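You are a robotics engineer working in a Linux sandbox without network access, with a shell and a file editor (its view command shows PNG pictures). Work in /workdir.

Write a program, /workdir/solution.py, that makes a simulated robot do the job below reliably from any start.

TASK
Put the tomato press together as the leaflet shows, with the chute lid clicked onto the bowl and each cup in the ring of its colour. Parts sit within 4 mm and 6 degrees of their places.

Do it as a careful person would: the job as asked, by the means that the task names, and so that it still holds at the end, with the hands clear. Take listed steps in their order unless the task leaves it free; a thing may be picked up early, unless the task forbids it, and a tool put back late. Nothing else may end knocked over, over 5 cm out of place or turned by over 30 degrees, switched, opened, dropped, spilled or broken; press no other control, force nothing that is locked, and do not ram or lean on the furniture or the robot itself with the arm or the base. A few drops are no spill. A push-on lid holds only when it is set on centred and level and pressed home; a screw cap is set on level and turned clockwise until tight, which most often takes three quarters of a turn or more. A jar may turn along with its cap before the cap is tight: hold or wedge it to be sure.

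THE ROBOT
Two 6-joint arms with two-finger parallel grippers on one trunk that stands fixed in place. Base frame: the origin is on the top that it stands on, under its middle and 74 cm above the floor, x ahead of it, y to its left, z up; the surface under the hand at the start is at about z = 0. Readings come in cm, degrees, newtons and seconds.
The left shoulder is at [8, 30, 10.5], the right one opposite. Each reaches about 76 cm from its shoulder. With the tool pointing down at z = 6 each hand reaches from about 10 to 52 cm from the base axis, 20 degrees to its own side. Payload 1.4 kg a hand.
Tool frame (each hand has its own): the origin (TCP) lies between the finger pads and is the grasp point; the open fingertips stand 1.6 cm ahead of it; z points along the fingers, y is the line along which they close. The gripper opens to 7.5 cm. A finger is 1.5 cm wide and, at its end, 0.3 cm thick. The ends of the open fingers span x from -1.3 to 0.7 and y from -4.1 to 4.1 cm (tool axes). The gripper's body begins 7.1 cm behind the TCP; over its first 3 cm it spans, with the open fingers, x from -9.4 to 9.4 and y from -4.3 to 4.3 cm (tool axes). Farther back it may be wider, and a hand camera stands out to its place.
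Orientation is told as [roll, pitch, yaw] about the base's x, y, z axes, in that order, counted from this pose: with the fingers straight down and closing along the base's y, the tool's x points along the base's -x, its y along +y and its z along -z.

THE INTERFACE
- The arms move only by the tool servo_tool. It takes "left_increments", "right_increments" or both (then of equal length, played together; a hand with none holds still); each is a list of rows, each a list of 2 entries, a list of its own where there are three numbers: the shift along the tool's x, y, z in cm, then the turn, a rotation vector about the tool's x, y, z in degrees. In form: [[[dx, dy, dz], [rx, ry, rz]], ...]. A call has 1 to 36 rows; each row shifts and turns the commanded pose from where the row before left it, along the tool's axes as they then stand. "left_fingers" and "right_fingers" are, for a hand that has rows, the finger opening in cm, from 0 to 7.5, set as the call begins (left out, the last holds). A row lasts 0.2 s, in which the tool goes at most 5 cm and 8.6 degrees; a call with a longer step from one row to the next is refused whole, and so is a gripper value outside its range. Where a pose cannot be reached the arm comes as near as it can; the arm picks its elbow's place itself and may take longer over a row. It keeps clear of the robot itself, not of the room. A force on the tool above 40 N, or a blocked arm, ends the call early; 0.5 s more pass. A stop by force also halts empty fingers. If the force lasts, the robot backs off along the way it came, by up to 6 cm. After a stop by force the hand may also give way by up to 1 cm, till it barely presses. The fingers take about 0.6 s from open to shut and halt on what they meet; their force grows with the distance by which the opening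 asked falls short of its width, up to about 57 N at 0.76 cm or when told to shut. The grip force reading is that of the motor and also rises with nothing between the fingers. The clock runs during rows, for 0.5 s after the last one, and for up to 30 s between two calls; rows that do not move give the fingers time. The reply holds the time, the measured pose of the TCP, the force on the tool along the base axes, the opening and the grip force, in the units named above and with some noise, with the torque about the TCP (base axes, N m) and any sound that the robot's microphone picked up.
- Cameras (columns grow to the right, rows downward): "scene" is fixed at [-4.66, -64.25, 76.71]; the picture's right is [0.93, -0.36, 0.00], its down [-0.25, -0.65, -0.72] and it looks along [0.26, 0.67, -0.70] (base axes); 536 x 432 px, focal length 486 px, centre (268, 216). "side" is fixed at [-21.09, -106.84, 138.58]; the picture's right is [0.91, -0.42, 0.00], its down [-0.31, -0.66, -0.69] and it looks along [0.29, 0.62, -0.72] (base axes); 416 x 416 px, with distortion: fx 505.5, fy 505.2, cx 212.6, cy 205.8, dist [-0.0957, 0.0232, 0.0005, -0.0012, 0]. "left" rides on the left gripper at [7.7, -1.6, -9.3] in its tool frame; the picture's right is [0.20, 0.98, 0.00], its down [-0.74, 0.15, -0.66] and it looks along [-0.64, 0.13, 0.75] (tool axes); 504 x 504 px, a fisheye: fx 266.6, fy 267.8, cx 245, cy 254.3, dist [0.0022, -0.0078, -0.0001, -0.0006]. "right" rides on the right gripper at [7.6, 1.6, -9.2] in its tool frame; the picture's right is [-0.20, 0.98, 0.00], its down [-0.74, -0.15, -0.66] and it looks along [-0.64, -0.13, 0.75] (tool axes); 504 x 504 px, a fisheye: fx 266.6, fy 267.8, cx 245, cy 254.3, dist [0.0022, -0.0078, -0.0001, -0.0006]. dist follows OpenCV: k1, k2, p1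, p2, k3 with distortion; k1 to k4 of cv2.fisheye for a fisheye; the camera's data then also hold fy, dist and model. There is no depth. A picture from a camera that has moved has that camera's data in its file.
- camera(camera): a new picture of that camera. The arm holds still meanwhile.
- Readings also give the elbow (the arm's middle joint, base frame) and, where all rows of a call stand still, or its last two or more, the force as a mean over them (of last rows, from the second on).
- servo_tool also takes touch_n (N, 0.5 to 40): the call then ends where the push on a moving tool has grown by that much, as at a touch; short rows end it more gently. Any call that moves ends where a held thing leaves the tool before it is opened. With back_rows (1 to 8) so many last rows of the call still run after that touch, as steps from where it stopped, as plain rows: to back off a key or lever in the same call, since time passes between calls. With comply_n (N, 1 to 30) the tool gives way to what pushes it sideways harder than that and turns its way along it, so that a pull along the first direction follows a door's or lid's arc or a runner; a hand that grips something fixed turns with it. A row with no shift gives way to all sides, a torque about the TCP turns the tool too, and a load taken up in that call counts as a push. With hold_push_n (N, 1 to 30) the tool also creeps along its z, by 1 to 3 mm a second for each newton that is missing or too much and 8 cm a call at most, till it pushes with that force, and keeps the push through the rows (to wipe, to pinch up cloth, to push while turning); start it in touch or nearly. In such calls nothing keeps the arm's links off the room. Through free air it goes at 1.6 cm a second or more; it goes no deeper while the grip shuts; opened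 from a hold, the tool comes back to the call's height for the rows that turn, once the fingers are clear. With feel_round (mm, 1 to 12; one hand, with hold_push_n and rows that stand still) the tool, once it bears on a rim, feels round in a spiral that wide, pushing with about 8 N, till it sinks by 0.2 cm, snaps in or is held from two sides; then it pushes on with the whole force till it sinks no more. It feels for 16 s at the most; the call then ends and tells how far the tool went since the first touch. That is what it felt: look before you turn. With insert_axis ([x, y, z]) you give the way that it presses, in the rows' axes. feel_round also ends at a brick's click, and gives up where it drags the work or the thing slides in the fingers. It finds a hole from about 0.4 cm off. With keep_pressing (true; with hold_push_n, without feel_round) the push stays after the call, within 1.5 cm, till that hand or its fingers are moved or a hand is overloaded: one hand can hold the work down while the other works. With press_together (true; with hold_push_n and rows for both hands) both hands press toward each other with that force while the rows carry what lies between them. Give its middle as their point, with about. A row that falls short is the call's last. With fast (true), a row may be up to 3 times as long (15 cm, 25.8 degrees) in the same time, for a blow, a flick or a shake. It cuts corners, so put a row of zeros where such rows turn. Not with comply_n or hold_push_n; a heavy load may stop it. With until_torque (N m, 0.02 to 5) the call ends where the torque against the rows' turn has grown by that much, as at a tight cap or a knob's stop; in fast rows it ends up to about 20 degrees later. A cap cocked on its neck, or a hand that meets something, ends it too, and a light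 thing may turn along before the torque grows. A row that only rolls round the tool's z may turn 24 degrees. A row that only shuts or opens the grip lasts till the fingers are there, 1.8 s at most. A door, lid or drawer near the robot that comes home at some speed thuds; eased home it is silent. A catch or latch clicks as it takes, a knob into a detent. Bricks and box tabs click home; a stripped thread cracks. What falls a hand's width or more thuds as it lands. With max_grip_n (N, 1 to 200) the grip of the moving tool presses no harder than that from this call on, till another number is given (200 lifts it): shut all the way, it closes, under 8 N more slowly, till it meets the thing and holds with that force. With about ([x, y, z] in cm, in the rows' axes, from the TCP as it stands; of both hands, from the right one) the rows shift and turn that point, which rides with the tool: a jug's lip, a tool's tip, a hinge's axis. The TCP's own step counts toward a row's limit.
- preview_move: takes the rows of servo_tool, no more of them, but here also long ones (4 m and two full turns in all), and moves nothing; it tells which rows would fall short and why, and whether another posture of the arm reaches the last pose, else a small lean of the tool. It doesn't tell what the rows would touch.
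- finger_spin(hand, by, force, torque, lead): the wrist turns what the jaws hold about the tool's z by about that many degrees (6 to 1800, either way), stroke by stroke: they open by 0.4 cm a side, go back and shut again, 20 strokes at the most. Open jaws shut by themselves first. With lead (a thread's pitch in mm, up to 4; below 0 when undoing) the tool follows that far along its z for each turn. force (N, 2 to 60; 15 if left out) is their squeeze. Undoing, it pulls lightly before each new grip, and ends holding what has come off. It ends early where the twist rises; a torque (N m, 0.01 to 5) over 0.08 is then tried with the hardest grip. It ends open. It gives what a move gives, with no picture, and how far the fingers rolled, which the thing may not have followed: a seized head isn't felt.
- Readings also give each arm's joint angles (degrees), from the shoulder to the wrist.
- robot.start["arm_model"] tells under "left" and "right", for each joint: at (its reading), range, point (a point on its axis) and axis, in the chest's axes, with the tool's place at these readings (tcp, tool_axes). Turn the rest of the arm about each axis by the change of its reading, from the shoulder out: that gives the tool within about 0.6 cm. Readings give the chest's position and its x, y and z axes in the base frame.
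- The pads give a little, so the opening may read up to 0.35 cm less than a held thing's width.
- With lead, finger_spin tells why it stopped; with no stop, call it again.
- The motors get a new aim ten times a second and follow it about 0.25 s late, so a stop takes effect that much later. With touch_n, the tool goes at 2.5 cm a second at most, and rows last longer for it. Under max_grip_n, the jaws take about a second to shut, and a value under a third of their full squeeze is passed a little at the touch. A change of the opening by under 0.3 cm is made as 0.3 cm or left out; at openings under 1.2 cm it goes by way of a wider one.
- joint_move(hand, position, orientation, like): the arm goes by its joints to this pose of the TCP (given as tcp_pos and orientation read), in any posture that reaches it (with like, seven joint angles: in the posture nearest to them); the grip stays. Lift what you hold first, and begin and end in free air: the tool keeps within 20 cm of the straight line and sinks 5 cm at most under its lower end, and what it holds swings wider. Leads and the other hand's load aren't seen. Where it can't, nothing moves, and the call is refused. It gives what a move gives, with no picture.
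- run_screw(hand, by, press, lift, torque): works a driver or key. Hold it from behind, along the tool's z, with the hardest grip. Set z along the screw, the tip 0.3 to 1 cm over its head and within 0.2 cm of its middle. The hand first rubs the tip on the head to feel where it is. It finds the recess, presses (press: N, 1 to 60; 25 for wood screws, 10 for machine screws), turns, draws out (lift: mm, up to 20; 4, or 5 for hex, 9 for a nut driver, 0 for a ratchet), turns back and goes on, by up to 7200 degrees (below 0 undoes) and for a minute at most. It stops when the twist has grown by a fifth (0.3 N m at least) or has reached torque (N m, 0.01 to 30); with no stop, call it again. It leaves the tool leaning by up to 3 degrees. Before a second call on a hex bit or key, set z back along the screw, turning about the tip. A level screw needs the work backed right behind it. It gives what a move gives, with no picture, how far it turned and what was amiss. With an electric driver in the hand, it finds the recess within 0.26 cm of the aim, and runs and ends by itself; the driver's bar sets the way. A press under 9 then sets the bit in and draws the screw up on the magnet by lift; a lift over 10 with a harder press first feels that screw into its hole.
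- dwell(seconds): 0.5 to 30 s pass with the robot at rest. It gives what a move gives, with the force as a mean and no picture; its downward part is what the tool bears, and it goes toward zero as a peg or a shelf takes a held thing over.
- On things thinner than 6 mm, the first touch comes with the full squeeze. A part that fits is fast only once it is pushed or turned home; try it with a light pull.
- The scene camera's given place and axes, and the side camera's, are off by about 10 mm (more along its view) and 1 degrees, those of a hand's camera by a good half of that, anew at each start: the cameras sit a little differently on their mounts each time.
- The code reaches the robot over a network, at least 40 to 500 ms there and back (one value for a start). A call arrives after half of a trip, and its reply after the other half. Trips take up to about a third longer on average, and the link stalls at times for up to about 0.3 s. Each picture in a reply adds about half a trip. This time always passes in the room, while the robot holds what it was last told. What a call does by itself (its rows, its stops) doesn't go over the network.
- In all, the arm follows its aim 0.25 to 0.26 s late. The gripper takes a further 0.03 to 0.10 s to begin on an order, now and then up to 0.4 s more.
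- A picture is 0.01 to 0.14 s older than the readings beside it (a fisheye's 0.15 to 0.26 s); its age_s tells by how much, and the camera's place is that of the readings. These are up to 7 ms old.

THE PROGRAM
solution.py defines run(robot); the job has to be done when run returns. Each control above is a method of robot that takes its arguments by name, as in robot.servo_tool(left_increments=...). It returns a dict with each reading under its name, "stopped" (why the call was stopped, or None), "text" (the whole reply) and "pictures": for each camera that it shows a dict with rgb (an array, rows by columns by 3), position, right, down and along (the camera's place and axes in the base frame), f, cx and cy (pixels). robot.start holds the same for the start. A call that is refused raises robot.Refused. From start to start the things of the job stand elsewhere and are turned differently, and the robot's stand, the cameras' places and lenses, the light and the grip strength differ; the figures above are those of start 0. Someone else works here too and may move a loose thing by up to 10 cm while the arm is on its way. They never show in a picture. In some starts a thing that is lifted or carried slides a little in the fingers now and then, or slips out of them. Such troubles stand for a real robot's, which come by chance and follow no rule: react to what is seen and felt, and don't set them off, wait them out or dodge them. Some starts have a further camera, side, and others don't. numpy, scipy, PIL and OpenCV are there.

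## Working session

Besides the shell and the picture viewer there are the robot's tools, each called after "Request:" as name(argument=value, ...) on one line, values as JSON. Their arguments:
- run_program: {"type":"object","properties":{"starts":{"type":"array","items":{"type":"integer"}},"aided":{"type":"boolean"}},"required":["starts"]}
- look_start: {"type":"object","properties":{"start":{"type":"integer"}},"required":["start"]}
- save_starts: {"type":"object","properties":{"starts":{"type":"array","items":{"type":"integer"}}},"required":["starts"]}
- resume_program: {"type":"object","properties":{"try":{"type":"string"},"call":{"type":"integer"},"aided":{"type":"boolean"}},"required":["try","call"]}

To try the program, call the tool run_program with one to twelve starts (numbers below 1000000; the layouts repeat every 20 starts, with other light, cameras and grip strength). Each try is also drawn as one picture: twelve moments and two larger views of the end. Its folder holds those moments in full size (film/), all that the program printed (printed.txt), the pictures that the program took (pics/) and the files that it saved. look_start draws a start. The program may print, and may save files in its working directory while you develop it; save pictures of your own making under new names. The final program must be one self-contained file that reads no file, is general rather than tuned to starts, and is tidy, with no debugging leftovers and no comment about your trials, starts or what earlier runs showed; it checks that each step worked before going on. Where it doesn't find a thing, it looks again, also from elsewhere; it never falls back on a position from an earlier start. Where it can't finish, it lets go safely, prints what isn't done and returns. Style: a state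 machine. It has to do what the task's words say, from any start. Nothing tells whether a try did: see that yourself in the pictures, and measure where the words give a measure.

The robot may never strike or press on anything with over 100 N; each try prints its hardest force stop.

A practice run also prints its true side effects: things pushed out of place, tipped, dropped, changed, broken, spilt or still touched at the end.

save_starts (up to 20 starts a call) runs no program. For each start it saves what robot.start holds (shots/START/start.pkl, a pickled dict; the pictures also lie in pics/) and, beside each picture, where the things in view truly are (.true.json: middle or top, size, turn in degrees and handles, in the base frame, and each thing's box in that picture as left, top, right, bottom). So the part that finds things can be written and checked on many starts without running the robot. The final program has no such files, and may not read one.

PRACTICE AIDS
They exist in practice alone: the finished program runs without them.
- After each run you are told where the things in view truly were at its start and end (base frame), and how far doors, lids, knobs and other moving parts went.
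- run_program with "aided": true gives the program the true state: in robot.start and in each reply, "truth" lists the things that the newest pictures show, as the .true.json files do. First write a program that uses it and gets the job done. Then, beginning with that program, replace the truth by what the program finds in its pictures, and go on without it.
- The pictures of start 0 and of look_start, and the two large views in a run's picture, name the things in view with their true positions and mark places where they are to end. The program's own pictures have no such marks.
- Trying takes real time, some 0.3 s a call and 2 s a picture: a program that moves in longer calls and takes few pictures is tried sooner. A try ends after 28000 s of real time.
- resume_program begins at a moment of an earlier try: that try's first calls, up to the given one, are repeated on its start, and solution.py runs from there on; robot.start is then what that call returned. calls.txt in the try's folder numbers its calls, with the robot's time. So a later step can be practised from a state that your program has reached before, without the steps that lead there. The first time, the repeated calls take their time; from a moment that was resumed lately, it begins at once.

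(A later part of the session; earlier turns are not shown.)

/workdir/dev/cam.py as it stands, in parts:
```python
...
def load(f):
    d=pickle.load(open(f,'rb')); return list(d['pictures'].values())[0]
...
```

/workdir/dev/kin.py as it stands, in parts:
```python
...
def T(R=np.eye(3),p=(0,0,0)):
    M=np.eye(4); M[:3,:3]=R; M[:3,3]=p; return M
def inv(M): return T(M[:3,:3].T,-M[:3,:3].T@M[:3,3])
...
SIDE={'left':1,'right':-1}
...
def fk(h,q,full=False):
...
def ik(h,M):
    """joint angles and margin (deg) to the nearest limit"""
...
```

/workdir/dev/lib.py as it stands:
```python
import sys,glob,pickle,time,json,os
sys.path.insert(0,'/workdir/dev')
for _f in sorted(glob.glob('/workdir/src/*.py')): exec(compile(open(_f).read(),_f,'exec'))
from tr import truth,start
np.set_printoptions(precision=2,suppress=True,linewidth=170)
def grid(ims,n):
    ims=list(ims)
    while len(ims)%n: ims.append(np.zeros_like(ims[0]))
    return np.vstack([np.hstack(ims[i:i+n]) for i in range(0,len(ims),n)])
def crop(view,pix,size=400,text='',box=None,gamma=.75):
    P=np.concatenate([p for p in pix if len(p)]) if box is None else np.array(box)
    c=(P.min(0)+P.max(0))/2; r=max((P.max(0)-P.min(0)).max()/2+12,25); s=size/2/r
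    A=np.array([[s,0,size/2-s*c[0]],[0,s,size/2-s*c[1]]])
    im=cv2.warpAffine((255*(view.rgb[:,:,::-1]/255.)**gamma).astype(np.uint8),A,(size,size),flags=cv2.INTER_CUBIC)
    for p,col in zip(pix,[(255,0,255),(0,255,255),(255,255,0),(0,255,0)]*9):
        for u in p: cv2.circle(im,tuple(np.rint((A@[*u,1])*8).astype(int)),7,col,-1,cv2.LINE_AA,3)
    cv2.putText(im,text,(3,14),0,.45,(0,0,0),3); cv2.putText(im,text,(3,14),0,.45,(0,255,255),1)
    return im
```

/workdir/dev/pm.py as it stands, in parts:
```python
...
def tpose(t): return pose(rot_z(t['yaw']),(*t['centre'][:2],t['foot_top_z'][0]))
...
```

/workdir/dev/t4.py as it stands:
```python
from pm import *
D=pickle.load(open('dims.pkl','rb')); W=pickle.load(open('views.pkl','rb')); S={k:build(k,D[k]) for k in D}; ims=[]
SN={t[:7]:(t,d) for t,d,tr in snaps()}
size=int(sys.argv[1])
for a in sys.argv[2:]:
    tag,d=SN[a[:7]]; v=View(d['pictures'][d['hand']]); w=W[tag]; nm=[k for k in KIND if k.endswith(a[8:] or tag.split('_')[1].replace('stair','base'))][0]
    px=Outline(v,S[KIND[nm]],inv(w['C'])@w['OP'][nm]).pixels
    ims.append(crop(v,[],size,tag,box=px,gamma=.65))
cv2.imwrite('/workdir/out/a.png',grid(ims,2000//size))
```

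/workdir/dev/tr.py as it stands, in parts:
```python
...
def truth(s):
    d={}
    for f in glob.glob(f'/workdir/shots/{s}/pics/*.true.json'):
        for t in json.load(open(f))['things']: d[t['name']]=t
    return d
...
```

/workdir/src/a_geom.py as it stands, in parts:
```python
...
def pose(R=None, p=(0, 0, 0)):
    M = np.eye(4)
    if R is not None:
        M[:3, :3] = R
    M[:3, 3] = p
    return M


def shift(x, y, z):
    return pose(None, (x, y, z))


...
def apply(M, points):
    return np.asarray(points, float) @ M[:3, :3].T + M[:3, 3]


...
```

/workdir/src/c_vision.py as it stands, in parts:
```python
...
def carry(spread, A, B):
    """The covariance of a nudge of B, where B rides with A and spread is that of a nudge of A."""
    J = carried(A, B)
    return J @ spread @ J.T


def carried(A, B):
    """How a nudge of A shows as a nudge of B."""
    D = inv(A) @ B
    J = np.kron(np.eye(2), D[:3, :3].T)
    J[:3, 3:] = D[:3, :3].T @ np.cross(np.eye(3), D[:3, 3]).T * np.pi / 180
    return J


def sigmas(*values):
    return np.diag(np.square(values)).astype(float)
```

View /workdir/out/b.png

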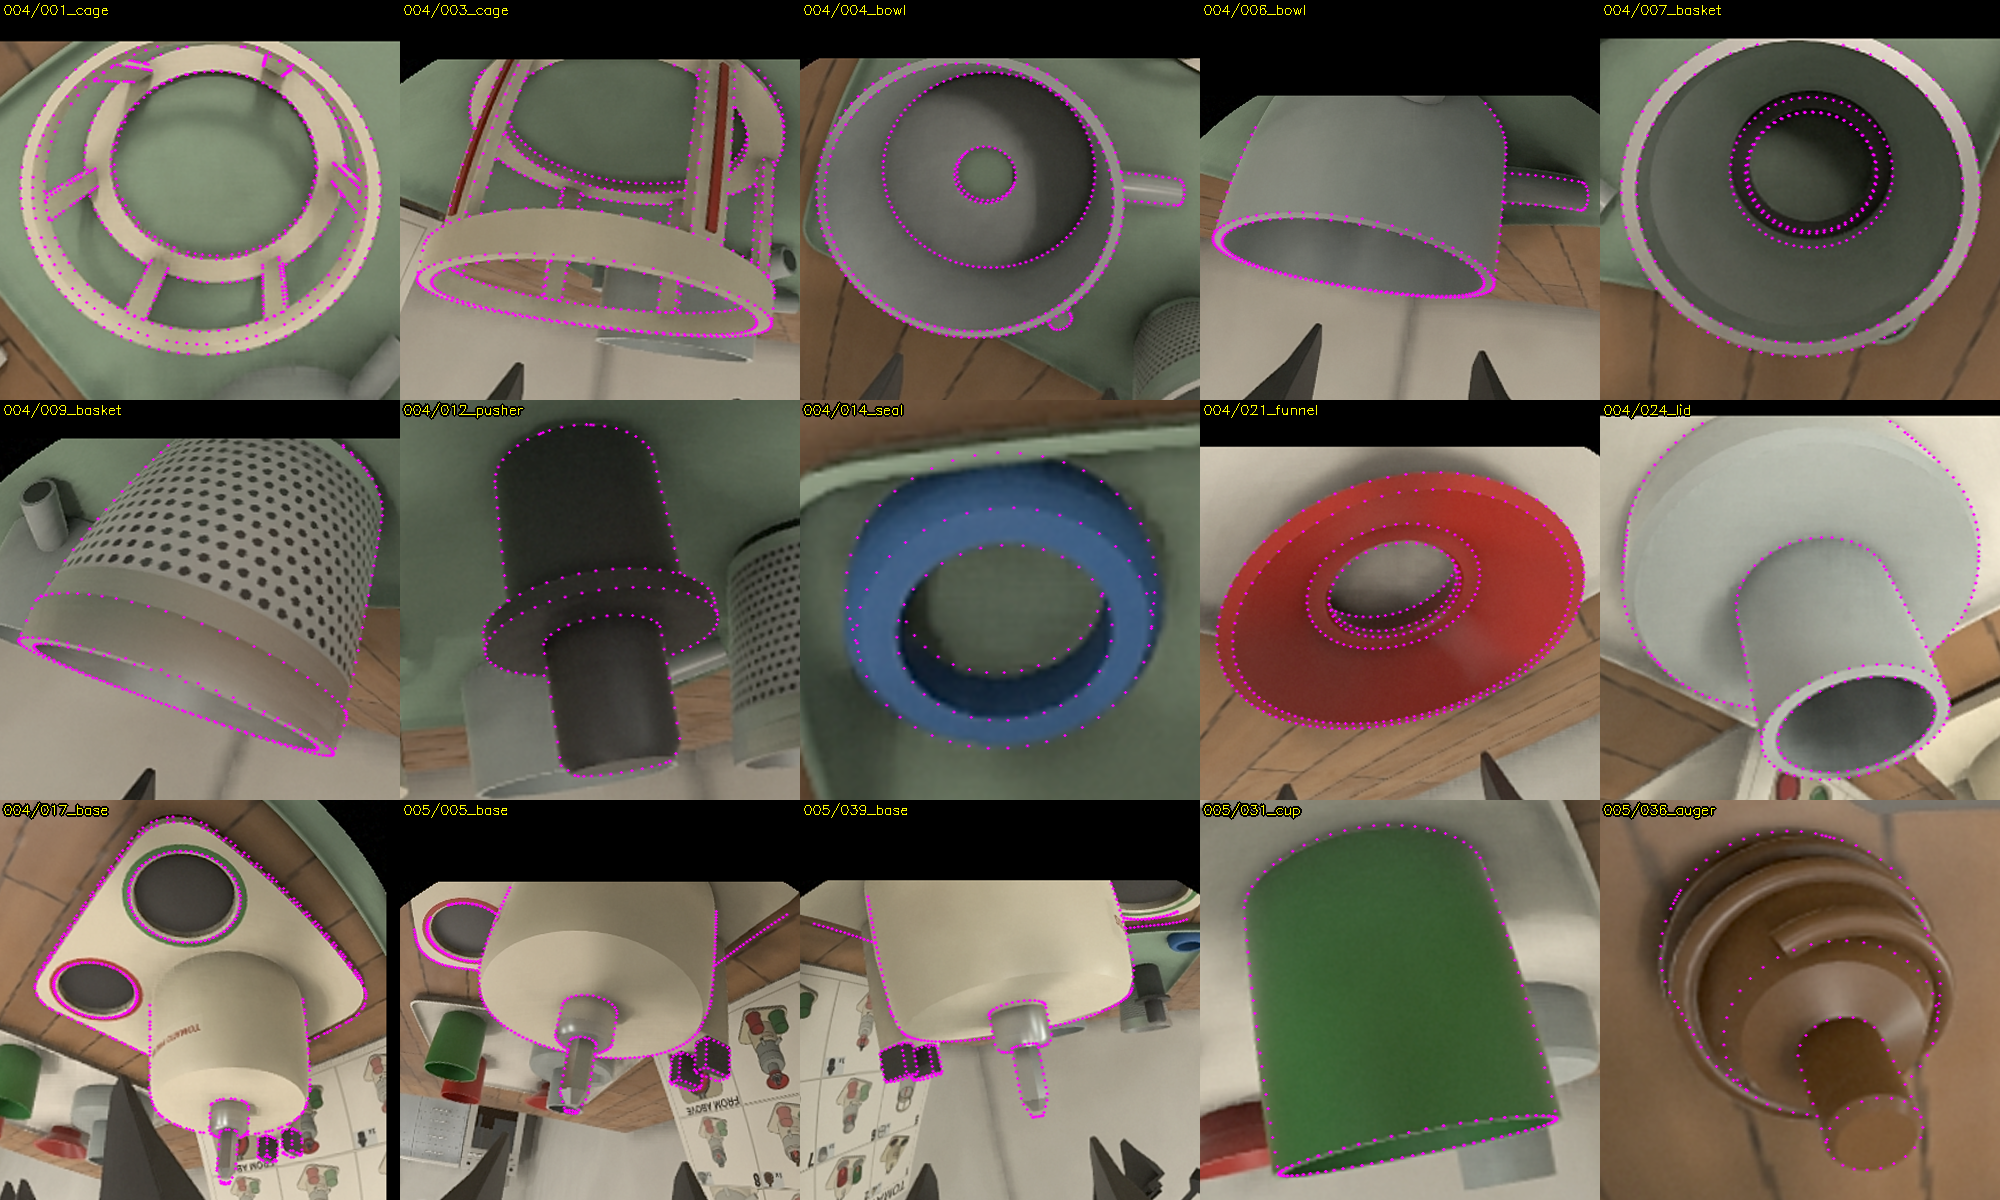

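View /workdir/out/a.png

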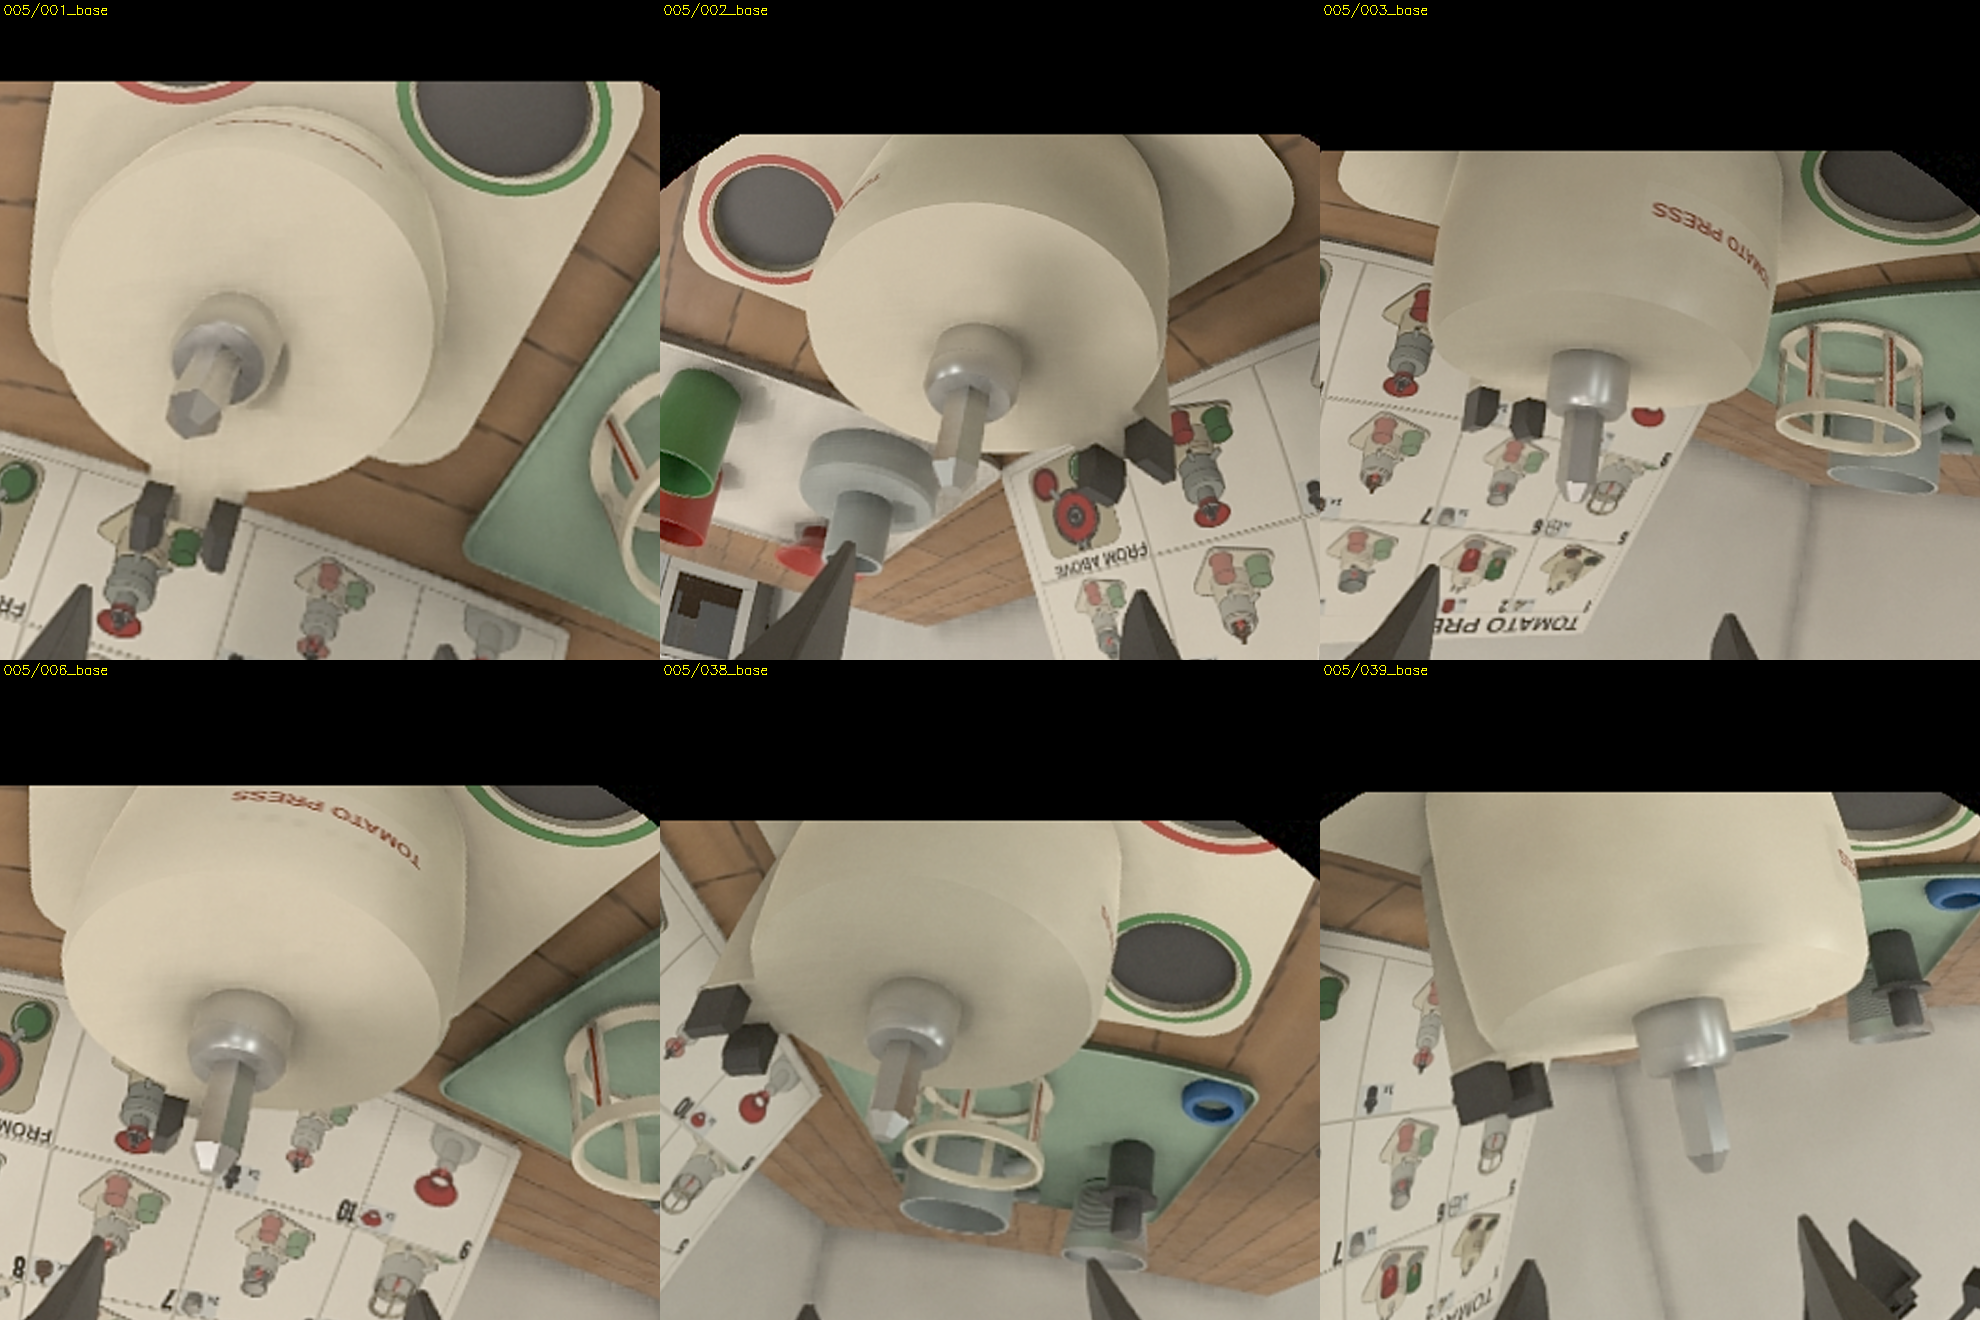

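```bash
cd /workdir/dev; cat > t5.py <<'EOF'
from fing import *
FD,MOUNT=pickle.load(open('fing.pkl','rb')); W=pickle.load(open('views.pkl','rb'))
def jac(h,q):
    M=kin.fk(h,q); return np.array([gap(M,kin.fk(h,q+e*.01))*100 for e in np.eye(6)]).T
def grav(h,q):
    def U(q):
        M,F=kin.fk(h,q,True)
        return .8*apply(F[1],[0,0,13])[2]+.9*apply(F[2],[14,0,5])[2]+.35*apply(F[3],[0,0,-4])[2]+.3*F[4][2,3]+.7*apply(F[5],[0,0,-7])[2]
    return -np.array([U(q+e*.01)-U(q) for e in np.eye(6)])/np.radians(.01)*.0981
for h in ('left','right'):
    rows=[]
    for tag,w in W.items():
        if w['h']!=h: continue
        if tag[:7] in('004/007','005/039','004/038','004/020','004/021','004/031','004/012'): continue
        if 'stair' in tag and int(tag[4:7])%4: continue
        Tt=w['C']@inv(MOUNT[3,h]); q=kin.ik(h,w['tool'])[0]; qc=kin.ik(h,w['cmd'])[0]
        J=jac(h,q); g=grav(h,q); e=gap(w['tool'],Tt)
        cov=carry(np.linalg.inv(w['info']+1e-3*np.eye(6)),w['C'],Tt)*4+sigmas(.05,.05,.05,.15,.15,.15)
        B=dict(off=(J,np.ones(6)*1.5),flex=(J*g,np.array([1e-3,.5,.5,2,2,2])),tool=(np.eye(6),np.array([.4,.4,.4,2,2,2])),base=(carried(shift(6,30*kin.SIDE[h],0),w['tool']),np.array([.4,.4,.4,1,1,1e-3])),
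          lash=(J*np.clip((qc-q)/[.45,.95,.7,.75,.6,.6],-1,1),np.ones(6)*.3),gain=(J*(q-[0,10,100,60,90,0])/50,np.ones(6)*.7),wrot=(carried(pose(None,w['tool'][:3,3]),w['tool'])[:,3:],np.ones(3)*2),
          frot=(carried(pose(kin.fk(h,q,True)[1][0][:3,:3],w['tool'][:3,3]),w['tool'])[:,3:],np.ones(3)*2))
        rows.append((tag,e,cov,B,g))
    for use in (['off'],['off','flex'],['off','tool'],['off','flex','tool'],['off','flex','tool','base'],['off','flex','tool','lash'],['off','flex','tool','gain'],['off','flex','tool','wrot'],['off','flex','tool','frot'],['off','flex','tool','base','lash','gain']):
        s=np.concatenate([rows[0][3][k][1] for k in use]); H=np.diag(1/s**2); b=np.zeros(len(s))
        for tag,e,cov,B,g in rows:
            A=np.hstack([B[k][0] for k in use]); K=np.linalg.inv(cov); H+=A.T@K@A; b+=A.T@K@e
        x=np.linalg.solve(H,b); R=np.array([e-np.hstack([B[k][0] for k in use])@x for tag,e,cov,B,g in rows])
        chi=sum(r@np.linalg.solve(w[2],r) for r,w in zip(R,rows))+(x/s)@(x/s)+np.linalg.slogdet(H*np.outer(s,s))[1]
        print(h,len(rows),use,'rms',R.std(0),'ev %.0f'%chi); print('     ',x)
print(rows[0][4])
EOF
python3 t5.py
```

```text
left 28 ['off'] rms [0.17 0.25 0.19 0.36 0.37 0.3 ] ev 1794
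      [-0.27 -1.3   1.13 -0.9  -0.37 -0.43]
left 28 ['off', 'flex'] rms [0.14 0.24 0.16 0.31 0.36 0.24] ev 1261
      [-0.28 -2.37  0.67 -1.07 -0.46 -0.41  0.    0.17  0.1   0.56  2.23  0.  ]
left 28 ['off', 'tool'] rms [0.15 0.24 0.17 0.34 0.37 0.3 ] ev 1158
      [-0.35 -0.8   0.81 -1.12 -0.52 -0.16  0.3  -0.05 -0.25 -0.14 -0.15  0.38]
left 28 ['off', 'flex', 'tool'] rms [0.13 0.23 0.16 0.28 0.31 0.26] ev 990
      [-0.34 -1.69  1.9  -1.16 -0.44 -0.15  0.    0.13 -0.23  0.72  1.13  0.    0.24 -0.07 -0.15 -0.   -0.31  0.39]
left 28 ['off', 'flex', 'tool', 'base'] rms [0.09 0.07 0.07 0.16 0.29 0.24] ev 314
      [-0.22 -0.23 -0.17 -1.01 -0.36 -0.16 -0.    0.05  0.    0.64  1.11  0.    0.18  0.02 -0.05 -0.01 -0.18  0.25 -0.44 -0.06 -0.15  0.08 -0.52  0.  ]
left 28 ['off', 'flex', 'tool', 'lash'] rms [0.14 0.23 0.15 0.28 0.3  0.22] ev 968
      [-0.27 -1.77  2.48 -1.29 -0.37 -0.13  0.    0.15 -0.31  0.74  0.92  0.    0.22 -0.05 -0.19  0.01 -0.32  0.34 -0.12 -0.09 -0.06  0.01 -0.1  -0.07]
left 28 ['off', 'flex', 'tool', 'gain'] rms [0.09 0.09 0.11 0.41 0.3  0.34] ev 555
      [-0.16 -1.93  1.35 -1.24 -0.42 -0.14  0.    0.14 -0.06  0.5   2.47  0.    0.21 -0.02 -0.15 -0.1  -0.24  0.29  0.57 -0.21 -0.16  0.03  0.71  0.06]
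left 28 ['off', 'flex', 'tool', 'wrot'] rms [0.13 0.23 0.16 0.23 0.29 0.24] ev 991
      [-0.4  -1.49  1.91 -1.04 -0.53 -0.05  0.    0.12 -0.25  0.7   1.14  0.    0.23 -0.06 -0.16 -0.15 -0.27  0.2   0.09 -0.17 -0.37]
left 28 ['off', 'flex', 'tool', 'frot'] rms [0.14 0.23 0.16 0.25 0.33 0.24] ev 972
      [-0.3  -1.02  2.52 -0.82 -0.29 -0.06  0.    0.09 -0.41  0.81  0.92  0.    0.19 -0.06 -0.21 -0.24 -0.22  0.23 -0.28 -0.57 -0.34]
left 28 ['off', 'flex', 'tool', 'base', 'lash', 'gain'] rms [0.08 0.05 0.07 0.14 0.27 0.2 ] ev 293
      [-0.11  0.18  0.49 -1.76 -0.27 -0.14  0.   -0.   -0.02  0.79  1.5   0.    0.15  0.02 -0.12 -0.04 -0.14  0.21 -0.52 -0.07  0.06 -0.04 -0.51  0.   -0.14 -0.1  -0.01 -0.
 -0.09 -0.09 -0.08  0.08 -0.2   0.22  0.25 -0.04]
right 20 ['off'] rms [0.38 0.26 0.36 0.56 0.53 0.37] ev 3546
      [ 1.5  -0.98  0.84 -1.93  1.62  0.84]
right 20 ['off', 'flex'] rms [0.31 0.28 0.23 0.65 0.76 0.42] ev 2525
      [ 1.45 -3.13 -1.02 -2.29  1.46  0.83 -0.    0.25  0.48  0.34  2.14  0.  ]
right 20 ['off', 'tool'] rms [0.31 0.27 0.24 0.5  0.71 0.38] ev 1911
      [ 1.23 -0.24  1.35 -2.98  1.13  0.41  0.01  0.3  -0.74  1.06 -0.64  0.15]
right 20 ['off', 'flex', 'tool'] rms [0.28 0.25 0.2  0.47 0.77 0.37] ev 1488
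      [ 1.19 -2.16 -0.29 -2.71  0.91  0.37 -0.    0.2   0.4  -0.18  1.55  0.   -0.08  0.24 -0.52  1.22 -0.6   0.19]
right 20 ['off', 'flex', 'tool', 'base'] rms [0.07 0.08 0.12 0.25 0.32 0.19] ev 278
      [ 0.27 -0.8  -1.05 -1.95  1.24  0.08 -0.    0.1   0.19  0.03  0.56  0.    0.07  0.02 -0.2   0.36 -0.36  0.11 -0.98  0.28 -0.18 -0.38 -0.4   0.  ]
right 20 ['off', 'flex', 'tool', 'lash'] rms [0.27 0.25 0.2  0.44 0.78 0.33] ev 1461
      [ 1.15 -2.03 -0.09 -2.62  0.96  0.39 -0.    0.2   0.35 -0.15  1.61  0.   -0.14  0.26 -0.54  1.15 -0.83  0.19 -0.18 -0.02 -0.04  0.04 -0.21  0.07]
right 20 ['off', 'flex', 'tool', 'gain'] rms [0.24 0.23 0.19 0.52 0.69 0.4 ] ev 1341
      [ 1.01  1.58 -2.3  -3.11  0.94  0.37 -0.   -0.44  0.92 -0.59 -1.27  0.   -0.08  0.23 -0.57  1.32 -0.39  0.21  0.26  2.92 -0.59 -0.08 -0.61 -0.05]
right 20 ['off', 'flex', 'tool', 'wrot'] rms [0.24 0.25 0.19 0.32 0.45 0.27] ev 1172
      [ 1.18 -1.95 -0.27 -2.65  0.45  0.24 -0.    0.19  0.38 -0.16  1.42  0.   -0.08  0.18 -0.53  0.58 -0.55  0.1  -0.66 -0.78 -0.9 ]
right 20 ['off', 'flex', 'tool', 'frot'] rms [0.23 0.25 0.2  0.29 0.46 0.32] ev 1149
      [ 1.16 -1.28  0.33 -2.29  0.32  0.06  0.    0.14  0.18 -0.06  0.9   0.   -0.09  0.17 -0.6   0.35 -0.42 -0.22 -1.05 -0.67 -1.44]
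right 20 ['off', 'flex', 'tool', 'base', 'lash', 'gain'] rms [0.07 0.06 0.11 0.21 0.29 0.18] ev 293
      [ 0.36 -0.02 -1.24 -2.02  1.23  0.08 -0.    0.03  0.22 -0.02  1.17  0.    0.03  0.02 -0.22  0.35 -0.49  0.12 -1.    0.23 -0.14 -0.3  -0.51  0.   -0.14 -0.03 -0.04 -0.03
 -0.07 -0.02 -0.12  0.18 -0.09  0.01  0.09  0.03]
[-0.    5.79  5.24  0.9   0.17 -0.  ]
```

```bash
cd /workdir/dev; cat > t6.py <<'EOF'
from pm import *
for s in range(20):
    t=truth(s); B=tpose(t['tomato press base'])@shift(0,2.8,0)
    print(s,B[:2,3],t['tomato press base']['yaw'],*[ (k[:7],np.round(apply(inv(B),t[k]['centre']),1)[:2].tolist(),t[k]['yaw'],t[k]['size']) for k in('press leaflet','green drying tray','white drying tray') if k in t])
EOF
python3 t6.py; python3 - <<'EOF'
import numpy as np
np.set_printoptions(precision=2,suppress=True,linewidth=170)
print(np.load('/workdir/runs/005_start3/stair.npy')[:62])
EOF
```

```text
0 [35.99  9.  ] -86.0 ('press l', [0.2, 24.5], -86.0, [42.0, 19.3, 26.5]) ('green d', [-29.9, -2.4], -86.0, [31.0, 30.0, 1.2]) ('white d', [30.4, -4.8], -86.0, [31.0, 30.0, 1.2])
1 [35.99  9.  ] -86.0 ('press l', [0.9, 24.1], -90.0, [42.0, 19.3, 26.5]) ('green d', [-30.2, -4.1], -83.0, [31.0, 30.0, 1.2]) ('white d', [32.6, -1.9], -86.0, [31.0, 30.0, 1.2])
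2 [35.99 -1.  ] -86.0 ('press l', [0.8, 24.1], -90.0, [42.0, 19.3, 26.5]) ('green d', [-29.5, -2.0], -86.0, [31.0, 30.0, 1.2]) ('white d', [30.8, -4.7], -92.0, [31.0, 30.0, 1.2])
3 [35.99 19.  ] -86.0 ('press l', [-1.9, 24.0], -90.0, [42.0, 19.3, 26.5]) ('green d', [-29.3, -1.7], -88.0, [31.0, 30.0, 1.2]) ('white d', [33.0, -1.8], -84.0, [31.0, 30.0, 1.2])
4 [35.4  9.1] -88.0 ('press l', [-0.5, 25.0], -86.0, [42.0, 19.3, 26.5]) ('green d', [-29.2, -2.5], -86.0, [31.0, 30.0, 1.2]) ('white d', [33.8, -1.2], -86.0, [31.0, 30.0, 1.2])
5 [35.09 14.2 ] -86.0 ('press l', [-0.1, 25.5], -91.0, [42.0, 19.3, 26.5]) ('green d', [-29.3, -1.2], -86.0, [31.0, 30.0, 1.2]) ('white d', [31.7, -2.0], -84.0, [31.0, 30.0, 1.2])
6 [35.3 18.7] -88.0 ('green d', [-29.7, -2.4], -86.0, [31.0, 30.0, 1.2]) ('white d', [29.3, -0.7], -86.0, [31.0, 30.0, 1.2])
7 [35.99  9.  ] -86.0 ('press l', [0.2, 24.5], -86.0, [42.0, 19.3, 26.5]) ('green d', [-29.5, -2.0], -86.0, [31.0, 30.0, 1.2]) ('white d', [30.4, -3.9], -85.0, [31.0, 30.0, 1.2])
8 [35.99 19.  ] -86.0 ('press l', [-6.2, 24.3], -87.0, [42.0, 19.3, 26.5]) ('green d', [-30.6, -4.5], -92.0, [31.0, 30.0, 1.2]) ('white d', [29.5, -2.5], -86.0, [31.0, 30.0, 1.2])
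9 [35.99  9.  ] -86.0 ('press l', [0.2, 24.5], -86.0, [42.0, 19.3, 26.5]) ('green d', [-29.7, -3.2], -85.0, [31.0, 30.0, 1.2]) ('white d', [29.4, -3.7], -90.0, [31.0, 30.0, 1.2])
10 [ 40.99 -26.  ] -86.0 ('green d', [-30.4, -4.3], -84.0, [31.0, 30.0, 1.2]) ('white d', [29.5, -2.5], -86.0, [31.0, 30.0, 1.2])
11 [34.6  9. ] -88.0 ('press l', [5.8, 25.8], -86.0, [42.0, 19.3, 26.5]) ('green d', [-29.8, -2.2], -88.0, [31.0, 30.0, 1.2]) ('white d', [31.2, -2.7], -88.0, [31.0, 30.0, 1.2])
12 [29.8  19.05] -87.0 ('press l', [0.1, 30.6], -86.0, [42.0, 19.3, 26.5]) ('green d', [-29.1, 3.6], -86.0, [31.0, 30.0, 1.2]) ('white d', [32.8, 5.1], -82.0, [31.0, 30.0, 1.2])
13 [34.8   8.65] -87.0 ('press l', [-5.8, 25.6], -90.0, [42.0, 19.3, 26.5]) ('green d', [-32.3, -2.4], -87.0, [31.0, 30.0, 1.2]) ('white d', [30.4, -2.3], -81.0, [31.0, 30.0, 1.2])
14 [ 36.7  -21.05] -87.0 ('green d', [-30.4, -3.0], -89.0, [31.0, 30.0, 1.2]) ('white d', [32.1, -3.1], -76.0, [31.0, 30.0, 1.2])
15 [35.99 19.  ] -86.0 ('press l', [0.2, 24.5], -86.0, [42.0, 19.3, 26.5]) ('green d', [-30.6, -2.4], -86.0, [31.0, 30.0, 1.2]) ('white d', [30.7, -1.3], -82.0, [31.0, 30.0, 1.2])
16 [ 40.99 -26.  ] -86.0 ('green d', [-29.5, -2.0], -86.0, [31.0, 30.0, 1.2]) ('white d', [30.6, -1.7], -85.0, [31.0, 30.0, 1.2])
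17 [38.2  13.95] -89.0 ('press l', [-1.8, 22.4], -87.0, [42.0, 19.3, 26.5]) ('green d', [-29.5, -5.8], -86.0, [31.0, 30.0, 1.2]) ('white d', [29.5, -3.1], -86.0, [31.0, 30.0, 1.2])
18 [36.1  18.75] -87.0 ('green d', [-29.8, -3.8], -88.0, [31.0, 30.0, 1.2]) ('white d', [31.1, -2.2], -85.0, [31.0, 30.0, 1.2])
19 [35.99  9.  ] -86.0 ('press l', [1.7, 23.2], -90.0, [42.0, 19.3, 26.5]) ('green d', [-29.5, -2.0], -86.0, [31.0, 30.0, 1.2]) ('white d', [33.1, -2.4], -83.0, [31.0, 30.0, 1.2])
[[ 0.    0.38 -0.84  1.22 -0.97  0.77  0.57 -5.9   0.9  -5.1 ]
 [ 0.2   0.39 -0.81  1.19 -0.87  0.63  0.66 -3.5  -0.2  -3.2 ]
 [ 0.4   0.48 -0.14  1.04 -0.19  0.65  0.59 -4.6   1.1  -4.1 ]
 [ 0.6   0.63  0.05  1.02  0.04  0.67  0.63 -3.9   1.4  -2.5 ]
 [ 0.8   0.71  0.03  1.06  0.01  0.71  0.7  -1.3   1.6  -0.7 ]
 [ 1.    0.69  0.45  1.01  0.25  0.64  0.6  -2.    1.9  -1.6 ]
 [ 1.2   0.77  0.36  1.15  0.31  0.78  0.68 -1.4   1.1  -1.  ]
 [ 1.4   1.1   0.62  1.09  0.72  1.03  0.96 -1.7   2.4   0.  ]
 [ 1.6   1.14  0.74  1.04  0.83  1.04  1.    0.2   1.5   0.9 ]
 [ 1.8   1.27  1.14  1.09  1.29  1.08  1.13 -0.4   1.1   1.2 ]
 [ 2.    1.44  1.15  1.45  1.33  1.3   1.38 -1.    1.5   1.  ]
 [ 2.2   1.53  1.23  1.87  1.44  1.37  1.56  1.4   0.9   1.4 ]
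 [ 2.4   1.82  1.47  1.91  1.57  1.64  1.73  0.    1.3   2.8 ]
 [ 2.6   2.09  1.56  2.23  1.58  2.09  2.07  0.3   0.6   3.  ]
 [ 2.8   2.14  1.98  2.61  1.89  2.12  2.05 -2.3   1.6   0.2 ]
 [ 3.    2.35  2.25  2.47  2.16  2.24  2.33  0.1   1.4   1.5 ]
 [ 2.8   2.34  2.29  2.47  2.22  2.23  2.33  1.4   1.5   1.3 ]
 [ 2.6   2.34  2.29  2.47  2.22  2.23  2.33 -2.    1.8  -0.4 ]
 [ 2.4   2.29  2.19  2.59  2.11  2.21  2.28 -1.7   0.8  -0.2 ]
 [ 2.2   2.13  2.22  2.53  2.13  2.13  2.32 -3.1   0.9  -2.7 ]
 [ 2.    2.06  2.24  2.46  2.18  2.1   2.25 -2.2   1.4  -3.  ]
 [ 1.8   1.96  2.21  2.22  2.14  2.03  2.06 -2.3   1.   -3.3 ]
 [ 1.6   1.94  2.2   2.19  2.08  2.08  1.96 -0.9  -1.1  -0.9 ]
 [ 1.4   1.9   2.19  2.16  2.02  2.07  1.92 -1.   -1.7  -2.5 ]
 [ 1.2   1.43  2.19  2.09  1.97  1.65  1.67 -2.1  -0.9  -2.4 ]
 [ 1.    1.33  2.22  1.6   2.02  1.44  1.39 -1.1  -0.4  -3.3 ]
 [ 0.8   1.16  2.2   1.41  1.72  1.38  1.24 -1.   -0.8  -2.7 ]
 [ 0.6   1.04  1.82  1.31  1.2   1.19  1.2   1.4  -2.2  -1.3 ]
 [ 0.4   0.92  1.82  1.23  1.18  1.09  1.    0.4  -0.8  -2.3 ]
 [ 0.2   0.48  1.67  0.95  1.09  0.64  0.7   0.2  -1.4  -3.1 ]
 [-0.    0.48  1.31  0.83  0.87  0.56  0.52 -0.7  -2.2  -1.9 ]
 [-0.2   0.05  1.04  0.54  0.62  0.46  0.14  1.1  -2.5  -1.3 ]
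 [-0.4  -0.16  0.98  0.08  0.54  0.11  0.04  0.1  -1.9  -2.1 ]
 [-0.6  -0.26  0.58  0.22  0.1  -0.09 -0.14  0.6  -1.6  -2.1 ]
 [-0.8  -0.44  0.59 -0.26  0.06 -0.28 -0.29  0.2  -0.4  -2.  ]
 [-1.   -0.61  0.44 -0.36 -0.28 -0.48 -0.61  0.   -1.   -1.9 ]
 [-1.2  -0.99  0.33 -0.52 -0.41 -0.79 -0.92 -0.3  -1.6  -2.8 ]
 [-1.4  -1.04 -0.29 -0.67 -0.73 -0.92 -0.95  0.9  -1.1  -2.1 ]
 [-1.6  -1.36 -0.4  -0.58 -0.81 -1.15 -1.14  0.1  -1.7  -2.5 ]
 [-1.8  -1.53 -0.66 -0.7  -0.93 -1.35 -1.27  0.2  -1.   -2.3 ]
 [-2.   -1.8  -0.95 -0.91 -1.22 -1.61 -1.49 -0.4  -1.   -2.4 ]
 [-2.2  -1.81 -0.91 -1.52 -1.16 -1.59 -1.57 -0.5  -1.1  -1.9 ]
 [-2.4  -1.86 -0.99 -1.59 -1.4  -1.59 -1.68 -0.8  -1.9  -2.4 ]
 [-2.6  -2.17 -1.32 -1.77 -1.58 -1.83 -1.84  0.   -1.4  -3.3 ]
 [-2.8  -2.48 -1.46 -1.95 -1.85 -2.27 -1.99 -0.5  -1.1  -3.5 ]
 [-3.   -2.54 -1.94 -2.04 -2.38 -2.32 -2.25 -0.6  -1.6  -3.4 ]
 [-2.8  -2.54 -1.96 -2.09 -2.41 -2.29 -2.33  0.5  -0.6  -2.  ]
 [-2.6  -2.46 -1.96 -2.09 -2.4  -2.37 -2.43 -0.2  -0.2  -1.7 ]
 [-2.4  -2.43 -1.94 -2.14 -2.38 -2.35 -2.4  -1.5  -0.1  -2.6 ]
 [-2.2  -2.27 -2.02 -2.   -2.44 -2.21 -2.35  0.5   0.   -0.7 ]
 [-2.   -2.27 -1.95 -2.1  -2.31 -2.31 -2.36 -1.2   0.5  -1.9 ]
 [-1.8  -2.15 -1.92 -2.13 -2.31 -2.19 -2.34  0.    0.5  -1.3 ]
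 [-1.6  -2.12 -1.95 -2.08 -2.33 -2.21 -2.24  0.7   0.4   0.8 ]
 [-1.4  -1.84 -1.9  -2.12 -2.24 -1.97 -1.94  1.5   1.1   2.3 ]
 [-1.2  -1.61 -1.9  -1.9  -2.07 -1.76 -1.69  0.9   0.1   1.9 ]
 [-1.   -1.44 -1.6  -1.79 -1.69 -1.54 -1.57  0.7   1.2   0.8 ]
 [-0.8  -1.29 -1.66 -1.1  -1.72 -1.48 -1.38  0.4  -0.1   2.2 ]
 [-0.6  -1.25 -1.48 -1.09 -1.62 -1.43 -1.18 -1.2   1.9   2.4 ]
 [-0.4  -0.81 -1.19 -1.06 -1.25 -0.97 -0.84  0.1   0.8   1.9 ]
 [-0.2  -0.69 -0.91 -0.94 -0.95 -0.85 -0.82  0.8   1.4   1.8 ]
 [ 0.   -0.43 -0.65 -0.48 -0.67 -0.6  -0.62 -1.3   1.6   0.1 ]
 [ 0.2  -0.14 -0.64 -0.36 -0.61 -0.29 -0.45  0.8   0.    2.8 ]]
```

```bash
cd /workdir/dev; python3 t4.py 500 005/035 005/036 004/032 004/033 005/037 004/023 004/025 004/022 005/029 005/030 004/005 004/002
```

```text
Traceback (most recent call last):
  File "/workdir/dev/t4.py", line 8, in <module>
    ims.append(crop(v,[],size,tag,box=px,gamma=.65))
               ~~~~^^^^^^^^^^^^^^^^^^^^^^^^^^^^^^^^
  File "/workdir/dev/lib.py", line 12, in crop
    c=(P.min(0)+P.max(0))/2; r=max((P.max(0)-P.min(0)).max()/2+12,25); s=size/2/r
       ~~~~~^^^
ValueError: zero-size array to reduction operation minimum which has no identity
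```

View /workdir/out/a.png

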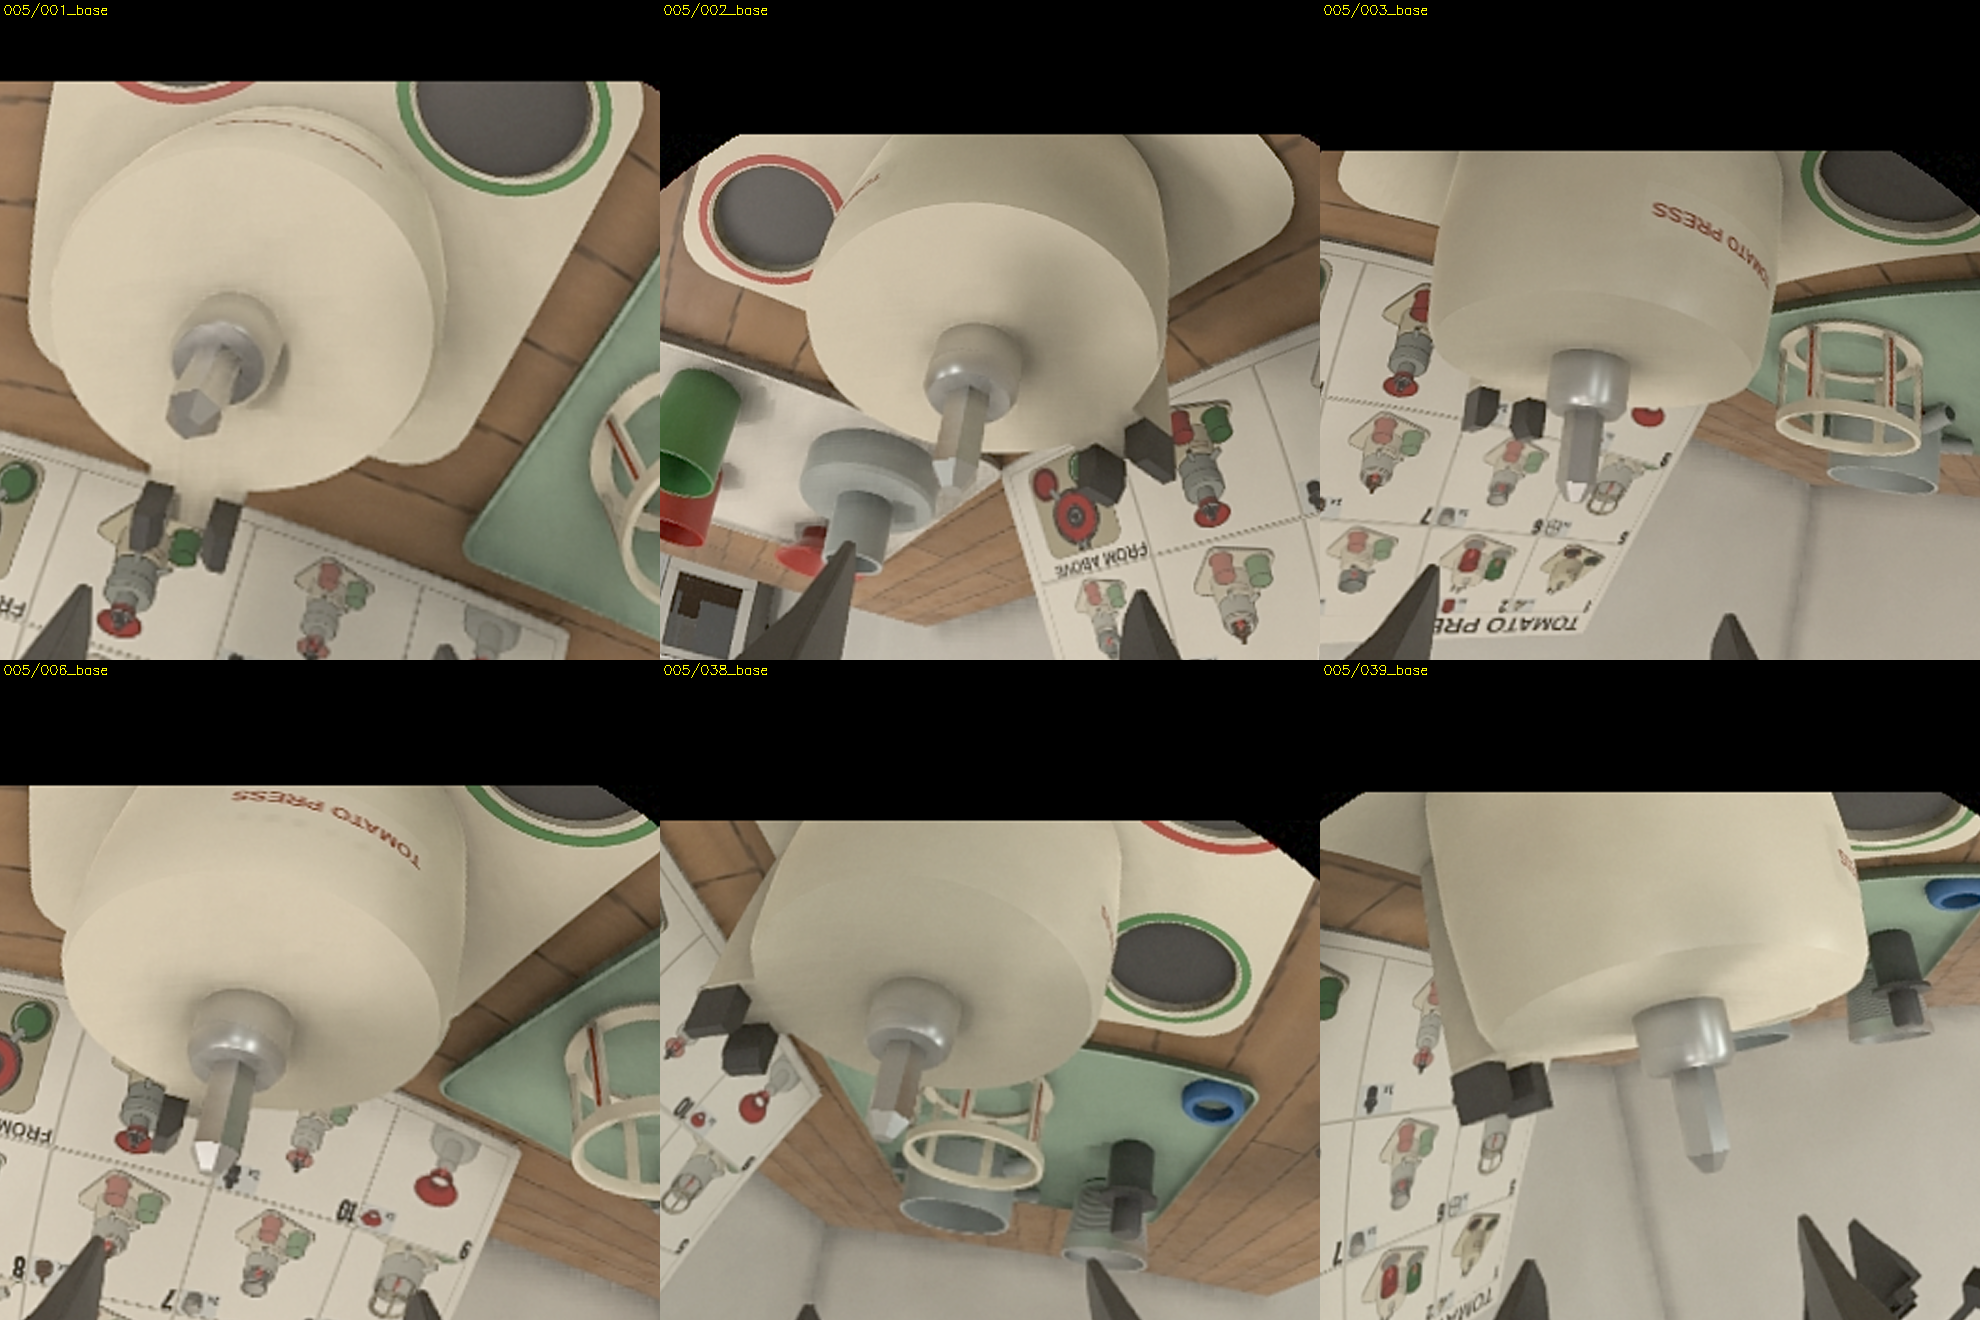

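```bash
cd /workdir/dev; sed -i 's/    ims.append(crop(v,\[\],size,tag,box=px,gamma=.65))/    if len(px): ims.append(crop(v,[],size,tag,box=px,gamma=.65))/' t4.py; python3 t4.py 500 005/035 005/036 004/032 004/033 005/037 004/023 004/025 004/022 005/029 005/030 004/005 004/002 004/004
```

```text
(no output)
```

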